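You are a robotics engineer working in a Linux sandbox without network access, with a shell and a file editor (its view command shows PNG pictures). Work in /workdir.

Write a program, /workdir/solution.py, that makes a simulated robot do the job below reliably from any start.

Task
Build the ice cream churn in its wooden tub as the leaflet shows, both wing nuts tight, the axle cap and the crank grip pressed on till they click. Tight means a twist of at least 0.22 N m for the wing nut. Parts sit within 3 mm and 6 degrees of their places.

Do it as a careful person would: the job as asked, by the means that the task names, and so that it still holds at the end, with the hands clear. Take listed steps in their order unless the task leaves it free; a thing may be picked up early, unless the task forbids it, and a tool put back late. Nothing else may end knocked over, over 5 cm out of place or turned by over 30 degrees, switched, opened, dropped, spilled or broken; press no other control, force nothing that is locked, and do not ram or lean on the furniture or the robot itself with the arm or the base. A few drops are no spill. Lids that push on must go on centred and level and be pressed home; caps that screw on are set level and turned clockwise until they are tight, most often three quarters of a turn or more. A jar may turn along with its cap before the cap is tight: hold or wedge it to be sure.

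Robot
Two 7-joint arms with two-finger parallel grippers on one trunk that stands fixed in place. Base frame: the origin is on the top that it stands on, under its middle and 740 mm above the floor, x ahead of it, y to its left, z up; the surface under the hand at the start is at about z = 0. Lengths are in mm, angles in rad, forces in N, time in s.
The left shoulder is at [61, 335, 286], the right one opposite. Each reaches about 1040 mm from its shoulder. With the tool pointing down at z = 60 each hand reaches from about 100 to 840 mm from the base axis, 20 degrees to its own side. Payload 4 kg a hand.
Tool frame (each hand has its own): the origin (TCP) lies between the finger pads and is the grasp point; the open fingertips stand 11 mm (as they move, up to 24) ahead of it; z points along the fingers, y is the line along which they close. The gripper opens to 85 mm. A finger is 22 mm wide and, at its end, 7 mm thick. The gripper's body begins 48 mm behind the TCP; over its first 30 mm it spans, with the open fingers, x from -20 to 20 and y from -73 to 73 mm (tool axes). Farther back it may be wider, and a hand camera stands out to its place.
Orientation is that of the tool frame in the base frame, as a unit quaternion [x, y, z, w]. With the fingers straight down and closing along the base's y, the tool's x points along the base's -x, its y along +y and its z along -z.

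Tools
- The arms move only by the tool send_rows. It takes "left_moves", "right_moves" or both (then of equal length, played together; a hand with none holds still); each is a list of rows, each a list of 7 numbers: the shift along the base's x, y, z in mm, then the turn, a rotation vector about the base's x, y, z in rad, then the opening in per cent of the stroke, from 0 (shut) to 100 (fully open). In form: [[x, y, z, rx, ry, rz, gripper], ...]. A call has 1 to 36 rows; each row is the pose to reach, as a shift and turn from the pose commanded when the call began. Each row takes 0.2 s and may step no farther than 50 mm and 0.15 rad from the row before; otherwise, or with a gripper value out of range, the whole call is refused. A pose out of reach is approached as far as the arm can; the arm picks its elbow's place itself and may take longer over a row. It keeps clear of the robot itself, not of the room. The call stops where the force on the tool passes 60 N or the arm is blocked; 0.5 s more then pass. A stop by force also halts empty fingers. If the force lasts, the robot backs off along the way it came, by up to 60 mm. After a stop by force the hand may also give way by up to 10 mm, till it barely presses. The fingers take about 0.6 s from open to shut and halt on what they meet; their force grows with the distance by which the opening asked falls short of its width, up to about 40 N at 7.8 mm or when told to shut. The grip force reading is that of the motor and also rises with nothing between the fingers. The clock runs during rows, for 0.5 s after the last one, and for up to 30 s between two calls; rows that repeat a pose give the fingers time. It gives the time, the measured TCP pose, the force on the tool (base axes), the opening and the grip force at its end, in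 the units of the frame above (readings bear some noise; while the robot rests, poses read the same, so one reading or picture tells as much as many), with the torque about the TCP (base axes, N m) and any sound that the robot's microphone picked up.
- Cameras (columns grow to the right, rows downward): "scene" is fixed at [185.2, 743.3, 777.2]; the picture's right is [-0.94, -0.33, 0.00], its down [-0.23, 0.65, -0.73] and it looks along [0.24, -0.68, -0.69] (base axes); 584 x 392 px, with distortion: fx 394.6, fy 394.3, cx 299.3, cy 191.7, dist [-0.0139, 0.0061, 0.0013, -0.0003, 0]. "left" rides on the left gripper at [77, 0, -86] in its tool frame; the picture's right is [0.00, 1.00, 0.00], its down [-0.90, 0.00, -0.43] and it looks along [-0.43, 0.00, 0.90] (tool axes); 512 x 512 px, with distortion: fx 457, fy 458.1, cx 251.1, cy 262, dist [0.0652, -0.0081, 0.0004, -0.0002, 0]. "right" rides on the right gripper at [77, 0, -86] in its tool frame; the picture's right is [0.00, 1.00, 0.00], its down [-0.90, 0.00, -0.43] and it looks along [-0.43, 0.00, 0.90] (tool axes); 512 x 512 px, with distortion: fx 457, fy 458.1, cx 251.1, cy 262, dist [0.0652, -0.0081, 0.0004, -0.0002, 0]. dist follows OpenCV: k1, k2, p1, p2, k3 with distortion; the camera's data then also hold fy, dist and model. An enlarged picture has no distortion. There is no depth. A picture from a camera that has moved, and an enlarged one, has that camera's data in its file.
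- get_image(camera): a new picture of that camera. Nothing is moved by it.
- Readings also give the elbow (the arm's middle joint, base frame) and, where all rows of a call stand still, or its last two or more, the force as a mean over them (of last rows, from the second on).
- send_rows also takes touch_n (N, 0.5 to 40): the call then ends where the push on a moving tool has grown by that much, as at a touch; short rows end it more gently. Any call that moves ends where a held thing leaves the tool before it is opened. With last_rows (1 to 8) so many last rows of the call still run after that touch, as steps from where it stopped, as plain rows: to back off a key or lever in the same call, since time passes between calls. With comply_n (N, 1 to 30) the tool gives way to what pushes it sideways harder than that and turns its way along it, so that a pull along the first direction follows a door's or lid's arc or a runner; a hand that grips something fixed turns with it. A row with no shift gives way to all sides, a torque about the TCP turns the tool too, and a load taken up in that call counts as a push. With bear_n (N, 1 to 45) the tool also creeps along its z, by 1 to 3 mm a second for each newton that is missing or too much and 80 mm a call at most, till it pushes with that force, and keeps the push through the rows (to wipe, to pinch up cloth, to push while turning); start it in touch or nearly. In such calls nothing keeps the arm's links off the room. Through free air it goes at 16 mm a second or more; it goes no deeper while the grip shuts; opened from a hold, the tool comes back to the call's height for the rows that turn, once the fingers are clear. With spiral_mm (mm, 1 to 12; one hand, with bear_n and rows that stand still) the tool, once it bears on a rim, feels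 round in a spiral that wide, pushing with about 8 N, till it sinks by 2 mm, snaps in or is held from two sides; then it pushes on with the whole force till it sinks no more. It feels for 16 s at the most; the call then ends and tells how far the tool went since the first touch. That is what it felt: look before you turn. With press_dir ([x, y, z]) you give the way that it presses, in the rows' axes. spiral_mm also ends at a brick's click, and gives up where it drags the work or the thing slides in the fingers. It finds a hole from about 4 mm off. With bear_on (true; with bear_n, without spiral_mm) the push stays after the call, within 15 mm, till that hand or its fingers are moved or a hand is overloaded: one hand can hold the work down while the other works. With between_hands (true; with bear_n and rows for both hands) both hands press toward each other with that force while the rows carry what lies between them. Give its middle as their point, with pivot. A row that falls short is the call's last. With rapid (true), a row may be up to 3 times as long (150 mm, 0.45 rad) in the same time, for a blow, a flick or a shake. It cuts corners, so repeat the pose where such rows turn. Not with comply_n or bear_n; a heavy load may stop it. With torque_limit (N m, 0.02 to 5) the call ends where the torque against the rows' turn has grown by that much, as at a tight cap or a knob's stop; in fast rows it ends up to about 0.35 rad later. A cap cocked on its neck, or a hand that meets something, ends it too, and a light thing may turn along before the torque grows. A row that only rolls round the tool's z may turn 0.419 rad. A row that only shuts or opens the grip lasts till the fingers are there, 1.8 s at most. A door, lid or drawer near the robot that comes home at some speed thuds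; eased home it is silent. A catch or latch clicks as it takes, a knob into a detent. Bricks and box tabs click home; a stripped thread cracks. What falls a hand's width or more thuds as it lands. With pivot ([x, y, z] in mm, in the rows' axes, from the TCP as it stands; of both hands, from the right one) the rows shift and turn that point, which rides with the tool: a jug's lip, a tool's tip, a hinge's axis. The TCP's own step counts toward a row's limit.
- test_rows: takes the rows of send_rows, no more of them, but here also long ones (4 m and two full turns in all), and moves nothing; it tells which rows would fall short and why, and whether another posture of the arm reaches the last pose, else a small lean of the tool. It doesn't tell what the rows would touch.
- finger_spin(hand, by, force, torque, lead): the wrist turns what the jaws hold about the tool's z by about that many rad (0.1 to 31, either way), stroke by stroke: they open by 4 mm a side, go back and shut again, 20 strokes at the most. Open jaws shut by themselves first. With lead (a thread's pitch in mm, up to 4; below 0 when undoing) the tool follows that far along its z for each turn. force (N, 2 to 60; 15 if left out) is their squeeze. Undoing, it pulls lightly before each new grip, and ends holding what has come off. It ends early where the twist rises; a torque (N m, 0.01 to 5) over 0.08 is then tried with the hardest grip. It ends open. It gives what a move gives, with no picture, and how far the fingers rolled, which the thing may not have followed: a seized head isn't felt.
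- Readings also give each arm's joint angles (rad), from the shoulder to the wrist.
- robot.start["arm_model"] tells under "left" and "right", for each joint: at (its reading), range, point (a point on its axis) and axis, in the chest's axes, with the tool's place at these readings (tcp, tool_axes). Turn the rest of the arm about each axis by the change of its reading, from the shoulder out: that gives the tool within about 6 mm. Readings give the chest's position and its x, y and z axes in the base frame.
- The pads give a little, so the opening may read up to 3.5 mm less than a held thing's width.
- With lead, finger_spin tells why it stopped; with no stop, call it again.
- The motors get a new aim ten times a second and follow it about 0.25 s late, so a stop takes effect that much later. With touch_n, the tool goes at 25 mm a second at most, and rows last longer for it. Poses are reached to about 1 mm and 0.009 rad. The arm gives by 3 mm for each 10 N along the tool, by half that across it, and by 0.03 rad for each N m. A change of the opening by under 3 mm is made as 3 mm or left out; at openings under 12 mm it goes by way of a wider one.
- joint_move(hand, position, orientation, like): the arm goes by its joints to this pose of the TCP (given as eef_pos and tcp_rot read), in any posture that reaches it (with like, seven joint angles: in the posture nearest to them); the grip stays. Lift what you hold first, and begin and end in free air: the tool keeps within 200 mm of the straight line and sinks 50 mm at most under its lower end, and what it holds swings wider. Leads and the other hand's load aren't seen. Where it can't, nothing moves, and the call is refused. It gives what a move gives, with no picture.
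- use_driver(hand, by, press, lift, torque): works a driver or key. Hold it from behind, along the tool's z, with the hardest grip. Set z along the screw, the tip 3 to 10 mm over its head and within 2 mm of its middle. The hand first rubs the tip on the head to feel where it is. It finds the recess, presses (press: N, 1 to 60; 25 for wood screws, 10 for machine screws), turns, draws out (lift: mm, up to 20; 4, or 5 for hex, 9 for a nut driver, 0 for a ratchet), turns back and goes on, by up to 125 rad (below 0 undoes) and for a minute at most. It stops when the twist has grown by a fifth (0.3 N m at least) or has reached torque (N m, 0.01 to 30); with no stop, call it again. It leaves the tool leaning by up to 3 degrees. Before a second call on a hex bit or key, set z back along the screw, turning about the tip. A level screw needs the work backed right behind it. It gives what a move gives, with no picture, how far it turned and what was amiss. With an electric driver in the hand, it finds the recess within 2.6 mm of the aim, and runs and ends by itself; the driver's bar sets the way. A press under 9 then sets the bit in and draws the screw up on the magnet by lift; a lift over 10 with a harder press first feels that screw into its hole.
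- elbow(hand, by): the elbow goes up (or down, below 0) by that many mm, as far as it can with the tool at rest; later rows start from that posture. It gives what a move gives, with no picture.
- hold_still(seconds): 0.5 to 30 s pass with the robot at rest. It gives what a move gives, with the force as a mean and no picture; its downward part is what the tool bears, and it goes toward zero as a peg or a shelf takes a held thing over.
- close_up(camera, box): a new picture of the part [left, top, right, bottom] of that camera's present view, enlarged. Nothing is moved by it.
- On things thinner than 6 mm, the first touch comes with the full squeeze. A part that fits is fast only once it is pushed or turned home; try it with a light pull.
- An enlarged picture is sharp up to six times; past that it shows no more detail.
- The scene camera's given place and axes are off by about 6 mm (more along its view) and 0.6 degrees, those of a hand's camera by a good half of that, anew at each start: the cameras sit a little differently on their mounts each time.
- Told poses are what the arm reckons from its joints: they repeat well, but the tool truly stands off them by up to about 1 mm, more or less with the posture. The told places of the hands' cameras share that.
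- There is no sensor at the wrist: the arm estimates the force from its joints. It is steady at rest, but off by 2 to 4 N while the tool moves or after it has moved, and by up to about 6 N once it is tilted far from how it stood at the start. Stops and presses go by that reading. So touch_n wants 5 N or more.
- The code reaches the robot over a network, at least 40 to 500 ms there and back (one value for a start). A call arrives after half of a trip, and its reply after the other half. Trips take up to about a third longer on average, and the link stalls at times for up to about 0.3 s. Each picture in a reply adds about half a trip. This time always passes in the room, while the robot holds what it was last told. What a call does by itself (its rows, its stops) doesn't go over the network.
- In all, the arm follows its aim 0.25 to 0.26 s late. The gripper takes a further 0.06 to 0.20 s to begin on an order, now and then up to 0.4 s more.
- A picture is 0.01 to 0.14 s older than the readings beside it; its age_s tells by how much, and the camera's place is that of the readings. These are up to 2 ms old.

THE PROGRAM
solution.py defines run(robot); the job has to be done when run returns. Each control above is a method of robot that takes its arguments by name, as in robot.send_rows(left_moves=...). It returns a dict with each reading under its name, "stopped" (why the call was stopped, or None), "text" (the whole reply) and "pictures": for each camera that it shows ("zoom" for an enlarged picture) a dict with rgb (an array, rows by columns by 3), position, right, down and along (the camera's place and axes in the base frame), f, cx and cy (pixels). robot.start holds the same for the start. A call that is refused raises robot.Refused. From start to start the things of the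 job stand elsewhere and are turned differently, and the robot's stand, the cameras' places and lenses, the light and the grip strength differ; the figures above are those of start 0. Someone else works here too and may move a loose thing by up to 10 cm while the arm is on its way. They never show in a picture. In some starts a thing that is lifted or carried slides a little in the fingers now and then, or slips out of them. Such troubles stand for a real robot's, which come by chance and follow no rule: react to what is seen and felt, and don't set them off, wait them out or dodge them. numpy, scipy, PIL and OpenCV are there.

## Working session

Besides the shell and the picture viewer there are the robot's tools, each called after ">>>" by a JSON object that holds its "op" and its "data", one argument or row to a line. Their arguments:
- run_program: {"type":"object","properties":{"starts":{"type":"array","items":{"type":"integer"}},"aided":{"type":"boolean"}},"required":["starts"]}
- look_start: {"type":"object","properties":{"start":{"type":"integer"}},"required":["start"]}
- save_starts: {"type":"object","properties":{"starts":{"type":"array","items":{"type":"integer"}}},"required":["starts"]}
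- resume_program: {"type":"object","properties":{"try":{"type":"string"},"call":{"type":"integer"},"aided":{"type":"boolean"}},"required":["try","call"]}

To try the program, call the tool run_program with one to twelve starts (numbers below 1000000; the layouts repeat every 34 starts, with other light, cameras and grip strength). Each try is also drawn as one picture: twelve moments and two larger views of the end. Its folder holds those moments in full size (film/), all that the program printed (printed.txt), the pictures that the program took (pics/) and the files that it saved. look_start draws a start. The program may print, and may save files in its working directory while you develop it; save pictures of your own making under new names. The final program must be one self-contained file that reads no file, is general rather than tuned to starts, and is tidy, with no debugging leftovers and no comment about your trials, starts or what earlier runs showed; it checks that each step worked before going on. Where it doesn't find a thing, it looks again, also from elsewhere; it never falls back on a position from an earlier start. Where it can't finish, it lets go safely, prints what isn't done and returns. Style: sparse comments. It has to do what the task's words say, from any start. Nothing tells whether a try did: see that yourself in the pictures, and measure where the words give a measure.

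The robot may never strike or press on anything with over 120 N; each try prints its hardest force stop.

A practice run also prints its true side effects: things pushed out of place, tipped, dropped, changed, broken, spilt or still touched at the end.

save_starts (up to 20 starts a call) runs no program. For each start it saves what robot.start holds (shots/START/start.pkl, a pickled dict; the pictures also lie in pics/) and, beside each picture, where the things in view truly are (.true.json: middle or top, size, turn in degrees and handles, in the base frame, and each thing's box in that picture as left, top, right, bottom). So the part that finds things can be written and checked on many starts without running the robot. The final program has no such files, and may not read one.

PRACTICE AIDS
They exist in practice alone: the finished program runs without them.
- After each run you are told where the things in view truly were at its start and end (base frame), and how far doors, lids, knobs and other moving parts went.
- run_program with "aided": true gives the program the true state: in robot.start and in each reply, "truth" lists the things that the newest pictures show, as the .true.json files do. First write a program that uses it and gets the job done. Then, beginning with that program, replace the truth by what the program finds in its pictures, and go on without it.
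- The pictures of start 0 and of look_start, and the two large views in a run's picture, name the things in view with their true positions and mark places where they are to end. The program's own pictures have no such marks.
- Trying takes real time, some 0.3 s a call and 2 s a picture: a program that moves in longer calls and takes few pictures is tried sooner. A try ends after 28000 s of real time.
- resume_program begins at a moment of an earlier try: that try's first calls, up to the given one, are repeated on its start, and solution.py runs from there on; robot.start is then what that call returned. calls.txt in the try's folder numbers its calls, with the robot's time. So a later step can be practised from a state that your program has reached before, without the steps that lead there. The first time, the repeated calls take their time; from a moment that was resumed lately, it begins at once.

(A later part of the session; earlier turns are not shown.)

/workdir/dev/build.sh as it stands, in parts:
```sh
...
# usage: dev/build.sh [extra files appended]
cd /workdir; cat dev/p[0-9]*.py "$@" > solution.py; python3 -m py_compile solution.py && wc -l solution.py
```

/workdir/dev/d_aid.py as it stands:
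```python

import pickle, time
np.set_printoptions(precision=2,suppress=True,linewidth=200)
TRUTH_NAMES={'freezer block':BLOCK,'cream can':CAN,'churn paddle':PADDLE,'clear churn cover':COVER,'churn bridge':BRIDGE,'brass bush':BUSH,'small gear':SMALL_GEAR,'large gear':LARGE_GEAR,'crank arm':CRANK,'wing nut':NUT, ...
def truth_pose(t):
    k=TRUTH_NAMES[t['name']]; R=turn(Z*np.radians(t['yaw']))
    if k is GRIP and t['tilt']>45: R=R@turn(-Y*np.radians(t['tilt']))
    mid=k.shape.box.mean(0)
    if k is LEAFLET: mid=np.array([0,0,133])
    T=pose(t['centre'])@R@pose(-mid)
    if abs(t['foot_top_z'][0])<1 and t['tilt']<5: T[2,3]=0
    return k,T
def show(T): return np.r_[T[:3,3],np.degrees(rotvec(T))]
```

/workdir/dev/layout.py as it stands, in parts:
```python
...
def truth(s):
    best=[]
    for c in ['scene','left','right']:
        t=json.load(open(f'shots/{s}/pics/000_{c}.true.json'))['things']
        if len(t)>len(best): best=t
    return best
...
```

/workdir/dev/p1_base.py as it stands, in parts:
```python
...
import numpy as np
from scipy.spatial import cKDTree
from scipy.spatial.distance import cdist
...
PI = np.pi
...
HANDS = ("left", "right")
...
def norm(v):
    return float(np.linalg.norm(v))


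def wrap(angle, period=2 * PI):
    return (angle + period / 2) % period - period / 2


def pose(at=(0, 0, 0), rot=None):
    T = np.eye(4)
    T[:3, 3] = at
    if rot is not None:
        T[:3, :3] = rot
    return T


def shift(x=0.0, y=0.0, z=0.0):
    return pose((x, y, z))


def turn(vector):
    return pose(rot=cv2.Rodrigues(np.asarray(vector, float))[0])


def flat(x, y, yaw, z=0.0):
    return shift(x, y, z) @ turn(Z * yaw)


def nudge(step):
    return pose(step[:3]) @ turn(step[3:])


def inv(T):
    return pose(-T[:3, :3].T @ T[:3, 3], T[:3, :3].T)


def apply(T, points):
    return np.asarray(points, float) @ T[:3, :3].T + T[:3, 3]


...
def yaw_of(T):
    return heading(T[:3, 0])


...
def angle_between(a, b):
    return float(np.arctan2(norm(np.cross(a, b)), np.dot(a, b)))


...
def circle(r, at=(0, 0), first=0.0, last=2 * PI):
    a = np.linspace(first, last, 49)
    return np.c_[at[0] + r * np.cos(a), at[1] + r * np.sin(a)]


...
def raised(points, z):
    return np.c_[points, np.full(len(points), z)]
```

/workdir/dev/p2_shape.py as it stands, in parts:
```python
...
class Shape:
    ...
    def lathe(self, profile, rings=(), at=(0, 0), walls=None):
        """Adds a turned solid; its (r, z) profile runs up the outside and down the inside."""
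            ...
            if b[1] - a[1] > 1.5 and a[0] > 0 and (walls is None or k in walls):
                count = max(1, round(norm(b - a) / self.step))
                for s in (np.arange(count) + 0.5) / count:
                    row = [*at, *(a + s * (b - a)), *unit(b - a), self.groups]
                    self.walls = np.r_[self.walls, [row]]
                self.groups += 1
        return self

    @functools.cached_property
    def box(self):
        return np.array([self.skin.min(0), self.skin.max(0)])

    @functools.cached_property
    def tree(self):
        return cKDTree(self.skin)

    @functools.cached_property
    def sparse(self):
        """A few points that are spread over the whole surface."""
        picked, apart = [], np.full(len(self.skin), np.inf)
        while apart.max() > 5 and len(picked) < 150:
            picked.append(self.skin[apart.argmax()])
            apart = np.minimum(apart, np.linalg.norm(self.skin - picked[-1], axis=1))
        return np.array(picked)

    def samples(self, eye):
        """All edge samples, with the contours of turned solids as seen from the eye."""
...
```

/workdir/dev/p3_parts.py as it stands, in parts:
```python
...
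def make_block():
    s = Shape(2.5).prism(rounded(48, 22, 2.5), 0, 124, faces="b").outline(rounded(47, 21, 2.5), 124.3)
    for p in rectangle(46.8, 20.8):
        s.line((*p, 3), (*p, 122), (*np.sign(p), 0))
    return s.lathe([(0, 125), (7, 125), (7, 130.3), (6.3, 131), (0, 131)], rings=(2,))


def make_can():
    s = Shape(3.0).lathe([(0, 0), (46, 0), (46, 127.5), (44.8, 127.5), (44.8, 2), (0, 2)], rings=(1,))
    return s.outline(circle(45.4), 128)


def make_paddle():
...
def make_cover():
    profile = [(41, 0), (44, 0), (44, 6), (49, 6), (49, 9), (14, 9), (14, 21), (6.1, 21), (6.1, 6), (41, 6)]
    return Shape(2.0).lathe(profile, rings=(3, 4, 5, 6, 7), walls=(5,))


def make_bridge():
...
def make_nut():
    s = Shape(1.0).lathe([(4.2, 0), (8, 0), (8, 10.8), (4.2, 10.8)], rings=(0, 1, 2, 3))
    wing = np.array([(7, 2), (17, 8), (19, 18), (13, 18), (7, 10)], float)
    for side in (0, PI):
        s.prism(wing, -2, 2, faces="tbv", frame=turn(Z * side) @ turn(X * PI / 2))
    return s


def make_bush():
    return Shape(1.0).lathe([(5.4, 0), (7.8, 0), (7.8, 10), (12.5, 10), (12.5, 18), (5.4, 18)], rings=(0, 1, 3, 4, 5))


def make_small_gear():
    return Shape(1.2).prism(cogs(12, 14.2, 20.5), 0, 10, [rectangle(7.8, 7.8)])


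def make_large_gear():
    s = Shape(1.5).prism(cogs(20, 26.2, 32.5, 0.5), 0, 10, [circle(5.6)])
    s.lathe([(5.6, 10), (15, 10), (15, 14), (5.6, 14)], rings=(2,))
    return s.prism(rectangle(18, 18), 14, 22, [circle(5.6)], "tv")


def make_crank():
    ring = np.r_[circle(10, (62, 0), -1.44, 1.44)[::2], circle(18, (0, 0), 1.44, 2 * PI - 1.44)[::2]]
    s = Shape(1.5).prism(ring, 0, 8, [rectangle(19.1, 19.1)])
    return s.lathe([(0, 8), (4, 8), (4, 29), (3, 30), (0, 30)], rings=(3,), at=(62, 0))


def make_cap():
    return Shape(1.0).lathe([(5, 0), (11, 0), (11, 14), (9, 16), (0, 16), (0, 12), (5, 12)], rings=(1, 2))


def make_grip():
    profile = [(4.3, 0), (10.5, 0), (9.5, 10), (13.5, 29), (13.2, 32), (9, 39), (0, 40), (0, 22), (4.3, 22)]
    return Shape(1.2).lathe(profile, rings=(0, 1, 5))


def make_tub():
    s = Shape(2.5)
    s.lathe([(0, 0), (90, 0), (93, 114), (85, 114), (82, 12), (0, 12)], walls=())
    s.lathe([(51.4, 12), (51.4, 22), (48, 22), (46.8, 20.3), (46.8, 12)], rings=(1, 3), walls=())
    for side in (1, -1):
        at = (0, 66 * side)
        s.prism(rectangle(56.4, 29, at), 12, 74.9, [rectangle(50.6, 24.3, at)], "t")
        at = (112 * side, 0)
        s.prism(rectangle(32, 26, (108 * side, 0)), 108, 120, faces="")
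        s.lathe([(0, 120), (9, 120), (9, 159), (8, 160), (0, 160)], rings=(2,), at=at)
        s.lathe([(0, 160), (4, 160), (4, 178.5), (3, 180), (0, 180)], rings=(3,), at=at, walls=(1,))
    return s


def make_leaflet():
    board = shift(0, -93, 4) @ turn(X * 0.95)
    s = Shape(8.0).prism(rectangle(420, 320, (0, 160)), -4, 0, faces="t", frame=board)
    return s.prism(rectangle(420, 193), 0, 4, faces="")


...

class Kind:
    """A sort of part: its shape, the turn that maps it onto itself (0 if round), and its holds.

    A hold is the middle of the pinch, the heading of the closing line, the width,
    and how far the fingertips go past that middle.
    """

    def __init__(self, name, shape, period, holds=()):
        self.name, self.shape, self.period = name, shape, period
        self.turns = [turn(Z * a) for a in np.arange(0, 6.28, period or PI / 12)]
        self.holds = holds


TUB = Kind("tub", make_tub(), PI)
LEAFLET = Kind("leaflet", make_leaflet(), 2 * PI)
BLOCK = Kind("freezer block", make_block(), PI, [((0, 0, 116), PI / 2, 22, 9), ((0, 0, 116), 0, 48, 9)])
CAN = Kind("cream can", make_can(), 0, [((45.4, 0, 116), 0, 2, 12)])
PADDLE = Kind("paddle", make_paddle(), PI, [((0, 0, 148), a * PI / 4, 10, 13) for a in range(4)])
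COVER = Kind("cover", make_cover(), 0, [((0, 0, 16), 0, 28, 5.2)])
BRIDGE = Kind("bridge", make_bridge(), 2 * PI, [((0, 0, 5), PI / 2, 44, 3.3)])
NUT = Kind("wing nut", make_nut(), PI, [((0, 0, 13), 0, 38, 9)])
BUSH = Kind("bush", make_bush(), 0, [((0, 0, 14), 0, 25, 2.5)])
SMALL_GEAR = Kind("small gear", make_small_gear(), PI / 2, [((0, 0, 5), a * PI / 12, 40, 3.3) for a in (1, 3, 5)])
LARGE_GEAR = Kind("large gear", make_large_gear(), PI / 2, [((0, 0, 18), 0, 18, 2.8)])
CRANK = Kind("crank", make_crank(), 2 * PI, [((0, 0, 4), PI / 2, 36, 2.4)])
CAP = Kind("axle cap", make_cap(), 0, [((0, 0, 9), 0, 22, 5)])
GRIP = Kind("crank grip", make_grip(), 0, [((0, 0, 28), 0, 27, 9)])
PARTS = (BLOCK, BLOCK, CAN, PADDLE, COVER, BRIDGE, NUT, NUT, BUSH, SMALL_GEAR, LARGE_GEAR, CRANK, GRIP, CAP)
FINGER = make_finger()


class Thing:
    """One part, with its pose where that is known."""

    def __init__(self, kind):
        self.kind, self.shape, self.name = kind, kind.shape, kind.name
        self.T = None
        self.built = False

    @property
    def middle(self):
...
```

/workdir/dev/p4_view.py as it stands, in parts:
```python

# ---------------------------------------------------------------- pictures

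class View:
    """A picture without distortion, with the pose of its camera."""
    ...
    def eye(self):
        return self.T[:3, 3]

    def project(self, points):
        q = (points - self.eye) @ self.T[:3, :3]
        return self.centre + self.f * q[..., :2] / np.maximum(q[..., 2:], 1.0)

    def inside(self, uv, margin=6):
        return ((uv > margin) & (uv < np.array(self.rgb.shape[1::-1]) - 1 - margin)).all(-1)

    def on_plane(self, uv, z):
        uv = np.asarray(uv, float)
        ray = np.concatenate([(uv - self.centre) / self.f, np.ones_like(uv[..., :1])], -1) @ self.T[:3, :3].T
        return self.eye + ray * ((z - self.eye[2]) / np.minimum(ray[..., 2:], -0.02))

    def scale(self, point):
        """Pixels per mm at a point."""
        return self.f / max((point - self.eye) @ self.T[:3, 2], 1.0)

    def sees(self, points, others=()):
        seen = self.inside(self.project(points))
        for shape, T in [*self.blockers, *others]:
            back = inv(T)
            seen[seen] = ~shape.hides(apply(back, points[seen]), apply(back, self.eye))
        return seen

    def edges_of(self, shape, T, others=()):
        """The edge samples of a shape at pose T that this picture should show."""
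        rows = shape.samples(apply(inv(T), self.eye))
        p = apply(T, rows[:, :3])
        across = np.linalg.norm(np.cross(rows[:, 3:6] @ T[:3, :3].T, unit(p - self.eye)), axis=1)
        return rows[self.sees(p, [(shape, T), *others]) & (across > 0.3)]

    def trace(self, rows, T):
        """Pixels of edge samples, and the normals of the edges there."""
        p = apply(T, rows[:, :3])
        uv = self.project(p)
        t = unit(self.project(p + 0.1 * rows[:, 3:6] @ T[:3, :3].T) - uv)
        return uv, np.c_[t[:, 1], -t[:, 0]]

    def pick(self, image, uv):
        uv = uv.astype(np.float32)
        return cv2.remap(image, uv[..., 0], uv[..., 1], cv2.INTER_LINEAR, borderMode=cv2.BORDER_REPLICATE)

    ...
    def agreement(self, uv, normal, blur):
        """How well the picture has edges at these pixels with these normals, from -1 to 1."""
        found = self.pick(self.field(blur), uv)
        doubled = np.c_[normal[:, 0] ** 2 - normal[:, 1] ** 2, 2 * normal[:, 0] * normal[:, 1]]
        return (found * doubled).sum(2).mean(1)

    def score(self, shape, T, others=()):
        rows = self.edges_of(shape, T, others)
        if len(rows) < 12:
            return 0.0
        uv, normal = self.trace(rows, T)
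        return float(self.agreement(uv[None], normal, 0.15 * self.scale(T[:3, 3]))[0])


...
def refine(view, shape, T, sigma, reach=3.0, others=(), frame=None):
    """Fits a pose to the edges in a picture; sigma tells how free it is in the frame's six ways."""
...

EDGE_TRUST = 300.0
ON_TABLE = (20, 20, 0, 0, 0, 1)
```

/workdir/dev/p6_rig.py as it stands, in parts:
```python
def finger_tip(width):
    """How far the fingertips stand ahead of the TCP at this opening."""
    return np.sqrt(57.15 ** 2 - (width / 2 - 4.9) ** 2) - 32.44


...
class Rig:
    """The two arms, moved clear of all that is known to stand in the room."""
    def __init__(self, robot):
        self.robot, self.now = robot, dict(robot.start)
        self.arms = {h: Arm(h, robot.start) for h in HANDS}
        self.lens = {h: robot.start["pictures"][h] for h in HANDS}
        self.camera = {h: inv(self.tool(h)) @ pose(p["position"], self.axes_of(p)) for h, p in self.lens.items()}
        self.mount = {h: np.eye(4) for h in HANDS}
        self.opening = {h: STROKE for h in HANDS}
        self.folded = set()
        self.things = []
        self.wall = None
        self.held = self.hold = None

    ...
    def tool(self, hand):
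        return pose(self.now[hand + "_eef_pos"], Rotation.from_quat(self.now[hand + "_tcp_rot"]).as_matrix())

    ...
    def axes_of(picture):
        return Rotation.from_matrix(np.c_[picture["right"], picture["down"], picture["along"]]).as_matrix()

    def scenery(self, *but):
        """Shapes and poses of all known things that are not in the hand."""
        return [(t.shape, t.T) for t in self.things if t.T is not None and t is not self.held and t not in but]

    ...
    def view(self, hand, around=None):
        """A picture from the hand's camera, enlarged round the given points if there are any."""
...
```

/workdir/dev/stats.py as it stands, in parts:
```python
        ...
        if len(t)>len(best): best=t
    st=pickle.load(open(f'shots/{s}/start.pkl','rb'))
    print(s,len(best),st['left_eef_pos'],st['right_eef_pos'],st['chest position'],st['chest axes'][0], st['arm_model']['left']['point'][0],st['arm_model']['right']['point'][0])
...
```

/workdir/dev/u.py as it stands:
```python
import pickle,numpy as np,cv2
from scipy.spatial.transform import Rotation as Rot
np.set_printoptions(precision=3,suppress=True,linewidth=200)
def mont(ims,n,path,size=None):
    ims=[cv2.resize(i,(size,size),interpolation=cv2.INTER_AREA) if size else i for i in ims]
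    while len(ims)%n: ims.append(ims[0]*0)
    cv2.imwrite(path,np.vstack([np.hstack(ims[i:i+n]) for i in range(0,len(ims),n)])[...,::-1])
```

View /workdir/pics/m.png

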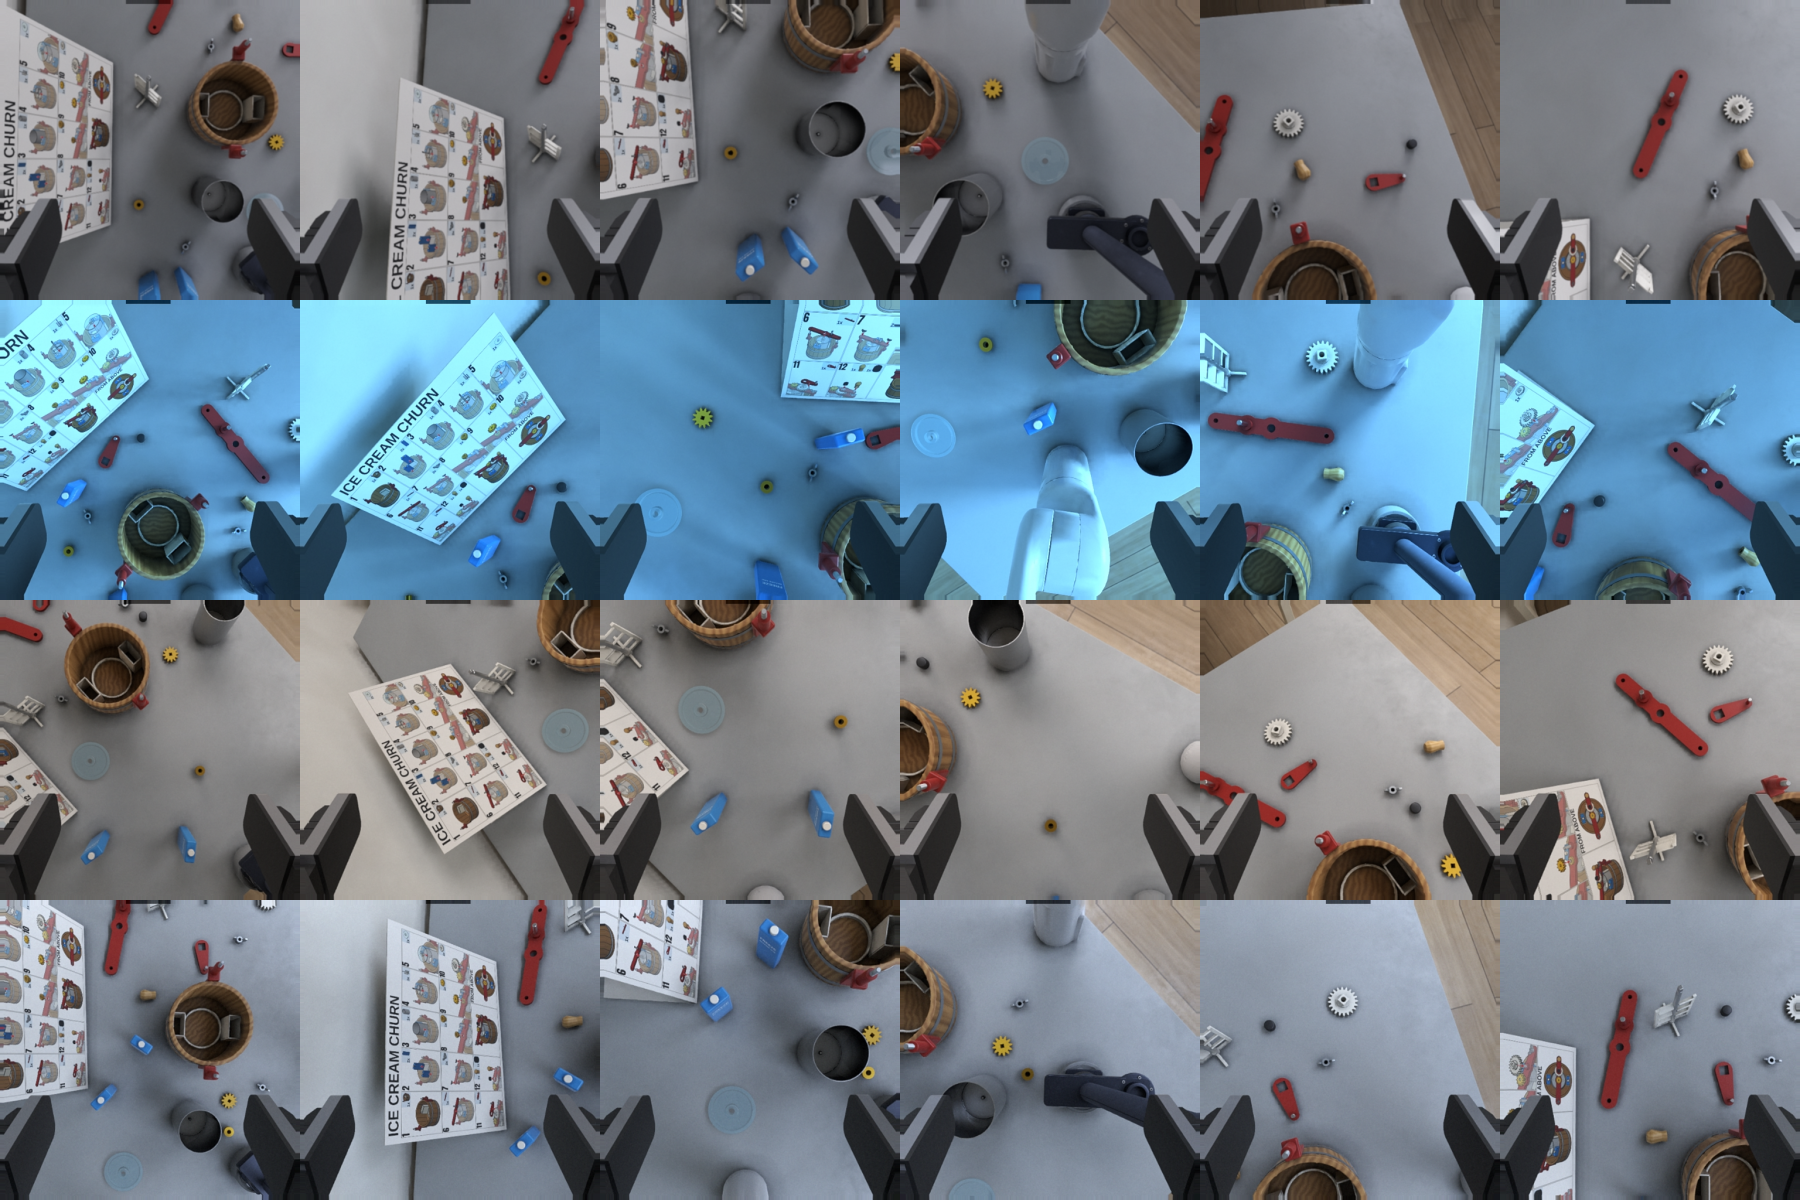

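```bash
cd /workdir; cat > dev/d_data.py <<'EOF'
import sys,pickle,glob,json; sys.path[:0]=['dev','.']
from u import mont
from layout import truth
for f in sorted(glob.glob('dev/p[0-9]*.py'))+['dev/d_aid.py']: exec(compile(open(f).read(),f,'exec'))
def fingers(tool,width): return [(FINGER, tool @ turn(Z * a) @ shift(0, width / 2, finger_tip(width))) for a in (0, PI)]
def logview(l,mount=np.eye(4)):
    v=View(dict(rgb=l['rgb'],f=l['f'],cx=l['centre'][0],cy=l['centre'][1]),l['told'],l.get('mount',mount),fingers(l['tool'],l['width'])); v.tool=l['tool']; return v
def dataset(shots=True):
    for s in (6,12,17,25):
        D=pickle.load(open(f'runs/010_start{s}/log.pkl','rb'))
        for i,l in enumerate(D['log']): yield f'{s}:{i}{l["tag"]}',logview(l),[truth_pose(t) for t in D['truth']]
    for s in range(34 if shots else 0):
        st=pickle.load(open(f'shots/{s}/start.pkl','rb'))
        for h in HANDS:
            p=st['pictures'][h]; tool=pose(st[h+'_eef_pos'],Rotation.from_quat(st[h+'_tcp_rot']).as_matrix())
            yield f'{s}:{h}',View(p,pose(p['position'],Rig.axes_of(p)),np.eye(4),fingers(tool,85)),[truth_pose(t) for t in truth(s)]
def overlay(v,items,up=1,col=(0,255,0),im=None):
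    im=cv2.resize(v.rgb,None,fx=up,fy=up,interpolation=cv2.INTER_CUBIC) if im is None else im
    for sh,T in items:
        rows=v.edges_of(sh,T); uv,n=v.trace(rows,T)
        for p in uv: cv2.circle(im,tuple(np.round(((p+.5)*up-.5)*16).astype(int)),9,col,-1,cv2.LINE_AA,4)
    return im
EOF
python3 - <<'EOF'
s=open('/workdir/dev/p4_view.py').read()
s=s.replace('''    def project(self, points):''','''    @functools.cached_property
    def tones(self):
        """How much brighter, redder and bluer than the bare table each pixel is."""
        r, g, b = self.log.transpose(2, 0, 1)
        tones = np.dstack([(r + g + b) / 3, r - g, b - g])
        small = cv2.resize(tones, (48, 48), interpolation=cv2.INTER_AREA)
        usual = np.median(small[:36].reshape(-1, 3), 0)
        table = np.clip(median_filter(small, (17, 17, 1)), usual - (0.35, 0.06, 0.06), usual + (0.35, 0.06, 0.06))
        return (tones - cv2.resize(cv2.blur(table, (5, 5)), tones.shape[1::-1])).astype(np.float32).transpose(2, 0, 1)

    def project(self, points):''')
open('/workdir/dev/p4_view.py','w').write(s)
s=open('/workdir/dev/p1_base.py').read()
s=s.replace("from scipy.spatial import cKD","from scipy.ndimage import median_filter\nfrom scipy.spatial import cKD")
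open('/workdir/dev/p1_base.py','w').write(s)
EOF
cat > dev/t.py <<'EOF'
exec(open('dev/d_data.py').read())
S={}
for name,v,tr in dataset():
    for k,T in tr:
        p=apply(T,k.shape.sparse); 
        if v.inside(v.project(p)).mean()<.9: continue
        oth=[(a.shape,b) for a,b in tr if b is not T]
        if v.sees(p,oth).mean()<.9: continue
        T2=refine(v,k.shape,T,(5,5,0,0,0,.02),5); p=apply(T2,k.shape.sparse); c=p.mean(0); p=c+(p-c)*.8
        uv=v.project(p)[None]
        S.setdefault(k.name,[]).append([*[np.median(v.pick(t,uv)) for t in v.tones],v.score(k.shape,T2),v.faint])
for n,a in S.items():
    a=np.array(a); print(f'{n:14s}',len(a),*[np.percentile(a[:,i],[0,10,50,90,100]) for i in range(4)])
print(np.percentile(a[:,4],[0,50,100])*100)
EOF
python3 dev/t.py
```

```text
cream can      19 [-0.59 -0.48 -0.31 -0.15 -0.14] [-0.   -0.    0.01  0.03  0.03] [-0.05 -0.04 -0.01  0.    0.01] [0.55 0.61 0.72 0.8  0.85]
paddle         21 [-0.27 -0.18  0.01  0.23  0.34] [-0.01  0.01  0.02  0.03  0.03] [-0.07 -0.05 -0.04 -0.02  0.  ] [0.21 0.32 0.53 0.62 0.67]
bush           31 [-0.69 -0.56 -0.41 -0.24  0.16] [0.11 0.17 0.23 0.27 0.27] [-0.86 -0.85 -0.75 -0.32 -0.24] [-0.03  0.24  0.88  0.94  0.95]
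small gear     21 [-0.19 -0.16 -0.12 -0.05  0.23] [0.17 0.18 0.21 0.22 0.23] [-1.03 -0.96 -0.89 -0.69 -0.63] [-0.1  -0.09  0.06  0.4   0.61]
wing nut       61 [-0.72 -0.5  -0.23 -0.03  0.12] [-0.05 -0.02 -0.01  0.    0.01] [-0.02 -0.01  0.    0.02  0.05] [-0.05  0.07  0.23  0.5   0.63]
crank grip     24 [-0.52 -0.39 -0.17 -0.03  0.07] [0.17 0.18 0.19 0.21 0.21] [-0.36 -0.35 -0.32 -0.31 -0.29] [0.33 0.39 0.67 0.76 0.83]
tub            17 [-0.73 -0.63 -0.47 -0.38 -0.37] [0.15 0.16 0.18 0.2  0.2 ] [-0.24 -0.23 -0.22 -0.19 -0.17] [0.37 0.55 0.68 0.8  0.8 ]
bridge         22 [-0.65 -0.59 -0.57 -0.53 -0.51] [0.77 0.8  0.85 0.88 0.9 ] [-0.07 -0.06 -0.05 -0.04 -0.03] [0.38 0.42 0.81 0.88 0.9 ]
freezer block  47 [-0.4  -0.19 -0.06  0.06  0.29] [-0.67 -0.61 -0.45 -0.35 -0.26] [0.17 0.26 0.3  0.34 0.37] [0.41 0.64 0.83 0.9  0.93]
cover          15 [-0.01 -0.01  0.02  0.06  0.09] [-0.1  -0.1  -0.09 -0.07 -0.07] [0.02 0.02 0.03 0.03 0.03] [0.26 0.51 0.67 0.76 0.77]
large gear     20 [0.09 0.13 0.2  0.27 0.31] [0.   0.02 0.02 0.03 0.03] [-0.11 -0.05 -0.04 -0.03 -0.03] [-0.01  0.01  0.21  0.52  0.68]
crank          34 [-0.66 -0.62 -0.52 -0.43 -0.35] [0.59 0.67 0.8  0.88 0.9 ] [-0.07 -0.06 -0.05 -0.02  0.02] [0.41 0.53 0.82 0.89 0.91]
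axle cap       31 [-0.93 -0.9  -0.83 -0.74 -0.51] [-0.01  0.    0.01  0.02  0.03] [-0.01  0.01  0.02  0.03  0.06] [0.25 0.4  0.84 0.93 0.94]
leaflet        3 [0.11 0.11 0.12 0.15 0.15] [0. 0. 0. 0. 0.] [-0.05 -0.04 -0.   -0.   -0.  ] [0.47 0.48 0.53 0.55 0.55]
[1.4  1.75 2.51]
```

```bash
cd /workdir; python3 - <<'EOF'
s=open('/workdir/dev/p3_parts.py').read()
i=s.index('class Kind:'); j=s.index('PARTS = ')
s=s[:i]+'''class Kind:
    """A sort of part.

    period: the turn that maps it onto itself, 0 if it is round.
    colour: its tones against the table, and how far they may stray.
    blob: the width and the height of its patch in a picture from above.
    holds: the middle of the pinch, the heading of the closing line, the width there,
    and how far the fingertips go past that middle.
    """

    def __init__(self, name, shape, period, colour, blob, holds=()):
        self.name, self.shape, self.period, self.holds = name, shape, period, holds
        self.colour, self.blob = np.float32(colour), blob
        self.turns = [turn(Z * a) for a in np.arange(0, 6.28, period or PI / 12)]


RED = (-0.55, 0.85, -0.05), (0.5, 0.25, 0.15)
WHITE = (0.35, 0.02, -0.05), (0.2, 0.06, 0.07)
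TUB = Kind("tub", make_tub(), PI, [(-0.6, 0.19, -0.23), (0.5, 0.08, 0.1)], (170, 70))
LEAFLET = Kind("leaflet", make_leaflet(), 2 * PI, WHITE, (300, 130))
BLOCK = Kind("freezer block", make_block(), PI, [(-0.1, -0.5, 0.3), (0.5, 0.2, 0.13)], (45, 85),
             [((0, 0, 116), PI / 2, 22, 9), ((0, 0, 116), 0, 48, 9)])
CAN = Kind("cream can", make_can(), 0, [(-0.8, 0.01, -0.02), (0.45, 0.06, 0.06)], (90, 110),
           [((45.4, 0, 116), 0, 2, 12)])
PADDLE = Kind("paddle", make_paddle(), PI, WHITE, (60, 55),
              [((0, 0, 148), a * PI / 4, 10, 13) for a in range(4)])
COVER = Kind("cover", make_cover(), 0, [(0.03, -0.1, 0.03), (0.25, 0.04, 0.04)], (95, 9),
             [((0, 0, 16), 0, 28, 5.2)])
BRIDGE = Kind("bridge", make_bridge(), 2 * PI, RED, (130, 10),
              [((0, 0, 5), PI / 2, 44, 3.3)])
NUT = Kind("wing nut", make_nut(), PI, [(-0.9, 0, 0), (0.45, 0.06, 0.06)], (14, 9),
           [((0, 0, 13), 0, 38, 9)])
BUSH = Kind("bush", make_bush(), 0, [(-0.3, 0.22, -0.7), (0.6, 0.12, 0.3)], (25, 15),
            [((0, 0, 14), 0, 25, 2.5)])
SMALL_GEAR = Kind("small gear", make_small_gear(), PI / 2, [(-0.1, 0.21, -0.9), (0.5, 0.1, 0.3)], (38, 9),
                  [((0, 0, 5), a * PI / 12, 40, 3.3) for a in (1, 3, 5)])
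LARGE_GEAR = Kind("large gear", make_large_gear(), PI / 2, WHITE, (60, 11),
                  [((0, 0, 18), 0, 18, 2.8)])
CRANK = Kind("crank", make_crank(), 2 * PI, RED, (55, 8),
             [((0, 0, 4), PI / 2, 36, 2.4)])
CAP = Kind("axle cap", make_cap(), 0, [(-0.95, 0.01, 0.02), (0.3, 0.06, 0.07)], (22, 12),
           [((0, 0, 9), 0, 22, 5)])
GRIP = Kind("crank grip", make_grip(), 0, [(-0.15, 0.19, -0.33), (0.5, 0.07, 0.09)], (30, 14),
            [((0, 0, 28), 0, 27, 9)])
'''+s[j:]
s=s.replace("    s.lathe([(0, 0), (90, 0), (93, 114), (85, 114), (82, 12), (0, 12)], walls=())","    s.lathe([(0, 0), (90, 0), (93, 114), (85, 114), (82, 12), (0, 12)], rings=(2, 3), walls=())")
open('/workdir/dev/p3_parts.py','w').write(s)
s=open('/workdir/dev/p4_view.py').read()
s=s.replace('''    def edges_of(self, shape, T, others=()):
        """The edge samples of a shape at pose T that this picture should show."""
        rows = shape.samples(apply(inv(T), self.eye))
''','''    def edges_of(self, shape, T, others=(), most=1000):
        """The edge samples of a shape at pose T that this picture should show."""
        rows = shape.samples(apply(inv(T), self.eye))
        rows = rows[::len(rows) // most + 1]
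''')
s=s.replace('''EDGE_TRUST = 300.0
ON_TABLE = (20, 20, 0, 0, 0, 1)
''','''def best_shift(view, shape, T, radius, step):
    """Slides a pose over the table to where the picture's edges agree best with it."""
    rows = view.edges_of(shape, T, most=170)
    if len(rows) < 15:
        return -1.0, T
    span = np.arange(-radius, radius + step / 2, step)
    shifts = raised([p for p in itertools.product(span, span) if norm(p) < radius + step / 2], 0)
    uv = view.project(apply(T, rows[:, :3]) + shifts[:, None])
    scores = view.agreement(uv, view.trace(rows, T)[1], 0.5 * step * view.scale(T[:3, 3]))
    return scores.max() * len(rows) / (len(rows) + 10), pose(shifts[scores.argmax()]) @ T


def search(view, shape, rest, period, centre, radius, others=()):
    """The best fit of a shape that rests near a point, turned any way about the upright."""
    middle = apply(rest, shape.sparse.mean(0)) * (1, 1, 0)
    extent = np.linalg.norm((apply(rest, shape.sparse) - middle)[:, :2], axis=1).max()
    finest = max(0.8, 1.3 / view.scale(centre))
    step = max(radius / 5, finest)
    yaws = np.linspace(0, period, int(period * extent / step / 2) + 1, endpoint=False)
    poses = [flat(*centre[:2], yaw) @ pose(-middle) @ rest for yaw in yaws]
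    found = [best_shift(view, shape, T, radius, step) for T in poses]
    while step > 1.5 * finest:
        radius, step = step, max(step / 2.5, finest)
        yaws = np.array([0, -2, 2][:3 if period else 1]) * step / extent
        poses = [T for _, T in sorted(found, key=lambda f: -f[0])[:4]]
        poses = [about(apply(T, shape.sparse.mean(0)), Z * yaw) @ T for T in poses for yaw in yaws]
        found = [best_shift(view, shape, T, radius, step) for T in poses]
    poses = [T for _, T in sorted(found, key=lambda f: -f[0])[:2]]
    poses = [refine(view, shape, T, (20, 20, 0, 0, 0, bool(period)), 2 * step, others) for T in poses]
    return max(((view.score(shape, T, others), T) for T in poses), key=lambda f: f[0])


def patches(view, kind, free, most):
    """Places on the table where the picture has a patch of this kind's colour and size."""
    tone, spread = kind.colour[..., None, None]
    like = np.exp(-0.5 * (((view.tones - tone) / spread) ** 2).sum(0)) * free
    width, height = kind.blob
    sigma = 0.3 * width * view.scale(view.on_plane(np.array(like.shape) / 2, height))
    shrink = max(1, int(sigma / 2.5))
    like = cv2.resize(like, None, fx=1 / shrink, fy=1 / shrink, interpolation=cv2.INTER_AREA)
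    inner, outer = (cv2.GaussianBlur(like, (0, 0), k * sigma / shrink) for k in (1, 2.2))
    response = inner - outer
    j, i = np.nonzero((response == cv2.dilate(response, np.ones((7, 7)))) & (response > 0.03))
    order = np.argsort(-response[j, i])[:most]
    return view.on_plane((np.c_[i, j][order] + 0.5) * shrink - 0.5, height)


def uncovered(view, scenery):
    """The pixels that show neither the fingers nor any of these things."""
    free = np.ones(view.rgb.shape[:2], np.uint8)
    for shape, T in [*view.blockers, *scenery]:
        points = apply(T, shape.sparse)
        if ((points - view.eye) @ view.T[:3, 2]).min() > 5:
            hull = cv2.convexHull(np.clip(view.project(points), -5000, 5000).astype(np.int32))
            cv2.fillConvexPoly(free, hull, 0)
    return cv2.erode(free, np.ones((5, 5), np.uint8))


def spot(view, kind, rests, scenery, most=3):
    """Scores and poses of all that looks like this kind, apart from the known scenery."""
    found = []
    for centre in patches(view, kind, uncovered(view, scenery), most):
        for rest in rests:
            upright = abs(rest[2, 2]) > 0.99
            radius = 4 + 0.15 * np.ptp(kind.shape.box, axis=0).max()
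            score, T = search(view, kind.shape, rest, kind.period if upright else 2 * PI, centre, radius, scenery)
            found.append((score * min(1, 1.2 * view.sees(apply(T, kind.shape.sparse), scenery).mean()), T))
    return sorted(found, key=lambda f: -f[0])


EDGE_TRUST = 300.0
ON_TABLE = (20, 20, 0, 0, 0, 1)
''')
open('/workdir/dev/p4_view.py','w').write(s)
s=open('/workdir/dev/p1_base.py').read()
s=s.replace('''def nudge(''','''def about(point, vector):
    return pose(point) @ turn(vector) @ pose(-np.asarray(point))


def nudge(''')
open('/workdir/dev/p1_base.py','w').write(s)
EOF
cat > dev/t.py <<'EOF'
exec(open('dev/d_data.py').read())
S={}; LY=shift(0,0,10.44)@turn(Y*np.radians(84))
part=int(sys.argv[1])
for n,(name,v,tr) in enumerate(dataset()):
    if n%2!=part or 'cal' in name: continue
    big=[(k.shape,T) for k,T in tr if k in (TUB,LEAFLET)]
    for k in [TUB]+list(dict.fromkeys(PARTS)):
        t0=time.time()
        found=spot(v,k,[LY] if k is GRIP else [np.eye(4)],[b for b in big if b[0] is not k.shape],4 if k is NUT else 3)
        d=S.setdefault(k.name,dict(true=[],false=[],miss=[],t=[])); d['t'].append(time.time()-t0)
        mine=[T for a,T in tr if a is k]; hit=set()
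        for sc,T in found:
            ok=[i for i,M in enumerate(mine) if norm(T[:3,3]-M[:3,3])<12 and (angle_between(T[:3,2],M[:3,2])<.2) and (not k.period or abs(wrap(yaw_of(T)-yaw_of(M),k.period))<.15)]
            if ok: hit.add(ok[0]); d['true'].append((sc,name))
            else: d['false'].append((round(sc,2),name,'near' if any(norm(T[:3,3]-M[:3,3])<30 for M in mine) else ''))
        for i,M in enumerate(mine):
            if i not in hit and v.sees(apply(M,k.shape.sparse),[(a.shape,b) for a,b in tr if b is not M]).mean()>.9: d['miss'].append(name)
pickle.dump(S,open(f'/tmp/S{part}.pkl','wb'))
EOF
cat > dev/t3.py <<'EOF'
import pickle,numpy as np
np.set_printoptions(precision=2,suppress=True,linewidth=200)
A,B=[pickle.load(open(f'/tmp/S{p}.pkl','rb')) for p in (0,1)]
for n in A:
    d={k:A[n][k]+B[n][k] for k in A[n]}
    print(f'{n:13s} t={np.mean(d["t"]):.2f} n={len(d["true"])}',np.percentile([a for a,_ in d['true']] or [0],[0,10,25,50,90]),'F',[f'{a:.2f} {b}{c}' for a,b,c in sorted(d['false'])[::-1][:4]],'M',d['miss'][:7],len(d['miss']))
EOF
export OMP_NUM_THREADS=1 OPENBLAS_NUM_THREADS=1; time (python3 dev/t.py 0 & python3 dev/t.py 1; wait); python3 dev/t3.py
```

```text
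tub           t=0.22 n=50 [0.18 0.24 0.36 0.43 0.76] F ['0.41 6:3gridnear', '0.38 25:3gridnear', '0.30 26:right', '0.30 12:2grid'] M [] 0
freezer block t=0.06 n=57 [0.13 0.61 0.77 0.84 0.91] F ['0.77 20:rightnear', '0.53 1:leftnear', '0.46 33:left', '0.44 29:leftnear'] M ['1:left', '29:left', '33:left', '20:right', '20:right'] 5
cream can     t=0.05 n=25 [0.27 0.54 0.63 0.68 0.82] F ['0.49 6:2gridnear', '0.39 28:right', '0.36 25:3grid', '0.35 25:0first'] M [] 0
paddle        t=0.65 n=14 [0.14 0.51 0.54 0.59 0.65] F ['0.52 25:right', '0.49 9:right', '0.45 19:left', '0.45 15:right'] M ['6:0first', '12:0first', '17:left', '33:left', '12:5grid', '18:right', '19:right'] 9
cover         t=0.02 n=26 [0.09 0.16 0.45 0.63 0.76] F ['0.20 12:4grid', '0.19 6:1leaf', '0.18 25:2grid', '0.18 12:right'] M [] 0
bridge        t=0.21 n=35 [0.31 0.51 0.73 0.8  0.88] F ['0.79 6:5gridnear', '0.63 7:rightnear', '0.59 28:leftnear', '0.56 6:4gridnear'] M ['6:5grid'] 1
wing nut      t=0.17 n=11 [0.18 0.39 0.4  0.44 0.52] F ['0.45 21:leftnear', '0.42 24:left', '0.42 14:left', '0.39 6:right'] M ['6:0first', '6:2grid', '12:0first', '12:2grid', '12:4grid', '17:1leaf', '17:5grid'] 46
bush          t=0.03 n=33 [0.59 0.73 0.85 0.91 0.94] F ['0.75 20:rightnear', '0.58 30:left', '0.53 23:right', '0.53 12:5grid'] M ['20:right'] 1
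small gear    t=0.05 n=23 [0.02 0.27 0.34 0.38 0.49] F ['0.14 23:right', '0.11 6:right', '0.11 28:left', '0.11 26:right'] M ['6:0first'] 1
large gear    t=0.19 n=15 [0.38 0.41 0.43 0.49 0.56] F ['0.39 6:5gridnear', '0.38 17:4gridnear', '0.33 28:rightnear', '0.15 6:left'] M ['12:4grid', '6:5grid', '17:4grid', '24:right', '28:right'] 5
crank         t=0.20 n=40 [0.12 0.35 0.76 0.82 0.89] F ['0.62 6:5grid', '0.59 12:5grid', '0.58 6:1leaf', '0.58 6:0first'] M ['17:5grid', '11:right'] 2
crank grip    t=0.10 n=27 [0.22 0.57 0.64 0.72 0.8 ] F ['0.56 6:1leaf', '0.56 6:1leaf', '0.56 26:right', '0.55 12:2grid'] M [] 0
axle cap      t=0.03 n=29 [0.63 0.78 0.83 0.84 0.94] F ['0.82 13:leftnear', '0.70 24:left', '0.67 13:right', '0.65 12:2grid'] M ['13:left'] 1
real	1m37.355s
user	3m7.656s
sys	0m0.619s
```

```bash
cd /workdir; cat > dev/t.py <<'EOF'
exec(open('dev/d_data.py').read())
want={'6:0first':[PADDLE,NUT,SMALL_GEAR],'12:0first':[PADDLE,NUT],'12:5grid':[PADDLE],'6:5grid':[BRIDGE,LARGE_GEAR],'17:4grid':[LARGE_GEAR],'12:4grid':[LARGE_GEAR,NUT],'17:5grid':[CRANK,NUT],'6:2grid':[NUT]}
ims=[]
for name,v,tr in dataset(False):
    for k in want.get(name,[]):
        big=[(a.shape,T) for a,T in tr if a in (TUB,LEAFLET)]
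        found=spot(v,k,[np.eye(4)],big,4); P=patches(v,k,uncovered(v,big),20)
        M=[T for a,T in tr if a is k and v.inside(v.project(T[:3,3]))][0]
        im=overlay(v,[(k.shape,M)],4); im=overlay(v,[(k.shape,T) for _,T in found],4,(255,0,255),im)
        c=v.project(apply(M,k.shape.box.mean(0)))*4; w=int(np.ptp(k.shape.box,axis=0).max()*v.scale(M[:3,3])*4*.9+40)
        ims.append(cv2.resize(cv2.getRectSubPix(im,(w,w),tuple(c)),(320,320)))
        print(name,k.name,np.linalg.norm(P[:,:2]-apply(M,k.shape.box.mean(0))[:2],axis=1).round()[:9],[round(s,2) for s,_ in found],round(v.score(k.shape,M),2))
mont(ims,5,'pics/m.png')
EOF
python3 dev/t.py
```

```text
6:0first paddle [389. 303. 487.  25. 414. 250.  92. 536. 141.] [0.57, np.float64(0.37), 0.21, 0.17] 0.25
6:0first wing nut [650. 328. 588. 516. 110. 390. 205. 128. 340.] [0.36, 0.35, np.float64(0.23), np.float64(0.13)] 0.0
6:0first small gear [  6. 393. 330.] [0.09, -0.01, -0.03] -0.08
6:2grid wing nut [437. 283. 432. 278. 278. 281. 278. 182. 389.] [np.float64(0.26), np.float64(0.15), 0.15, np.float64(0.02)] 0.08
6:5grid bridge [50.] [0.79] 0.67
6:5grid large gear [ 11. 387. 211. 122. 156. 239. 217. 132.] [0.39, 0.08, np.float64(0.05), 0.0] 0.14
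12:0first paddle [302. 401. 335. 514. 700. 136. 579. 386. 633.] [np.float64(0.19), 0.14, np.float64(0.07), np.float64(0.06)] 0.26
12:0first wing nut [236. 409. 558. 496. 390. 144. 519. 573.  10.] [0.25, 0.24, 0.2, 0.18] 0.28
12:4grid large gear [485. 394. 380. 284.  73. 107. 380. 160. 371.] [0.07, 0.05, 0.04, 0.01] -0.02
12:4grid wing nut [358.  69. 100.  63. 282. 135. 349.  91. 308.] [0.31, 0.31, 0.29, 0.21] 0.25
12:5grid paddle [452. 349. 381. 145.  71. 321. 290. 186. 206.] [np.float64(0.48), 0.32, np.float64(0.03), np.float64(0.03)] 0.19
17:4grid large gear [ 18. 408. 475. 333. 215. 224. 114. 450. 364.] [0.38, 0.07, np.float64(0.05), np.float64(0.05)] -0.01
17:5grid crank [101. 220. 160.   5. 154.] [0.81, 0.57, 0.48, 0.41] 0.57
17:5grid wing nut [529. 551. 536. 540. 260. 348.  94. 355. 278.] [np.float64(0.05), np.float64(0.02), np.float64(0.0), np.float64(0.0)] 0.08
```

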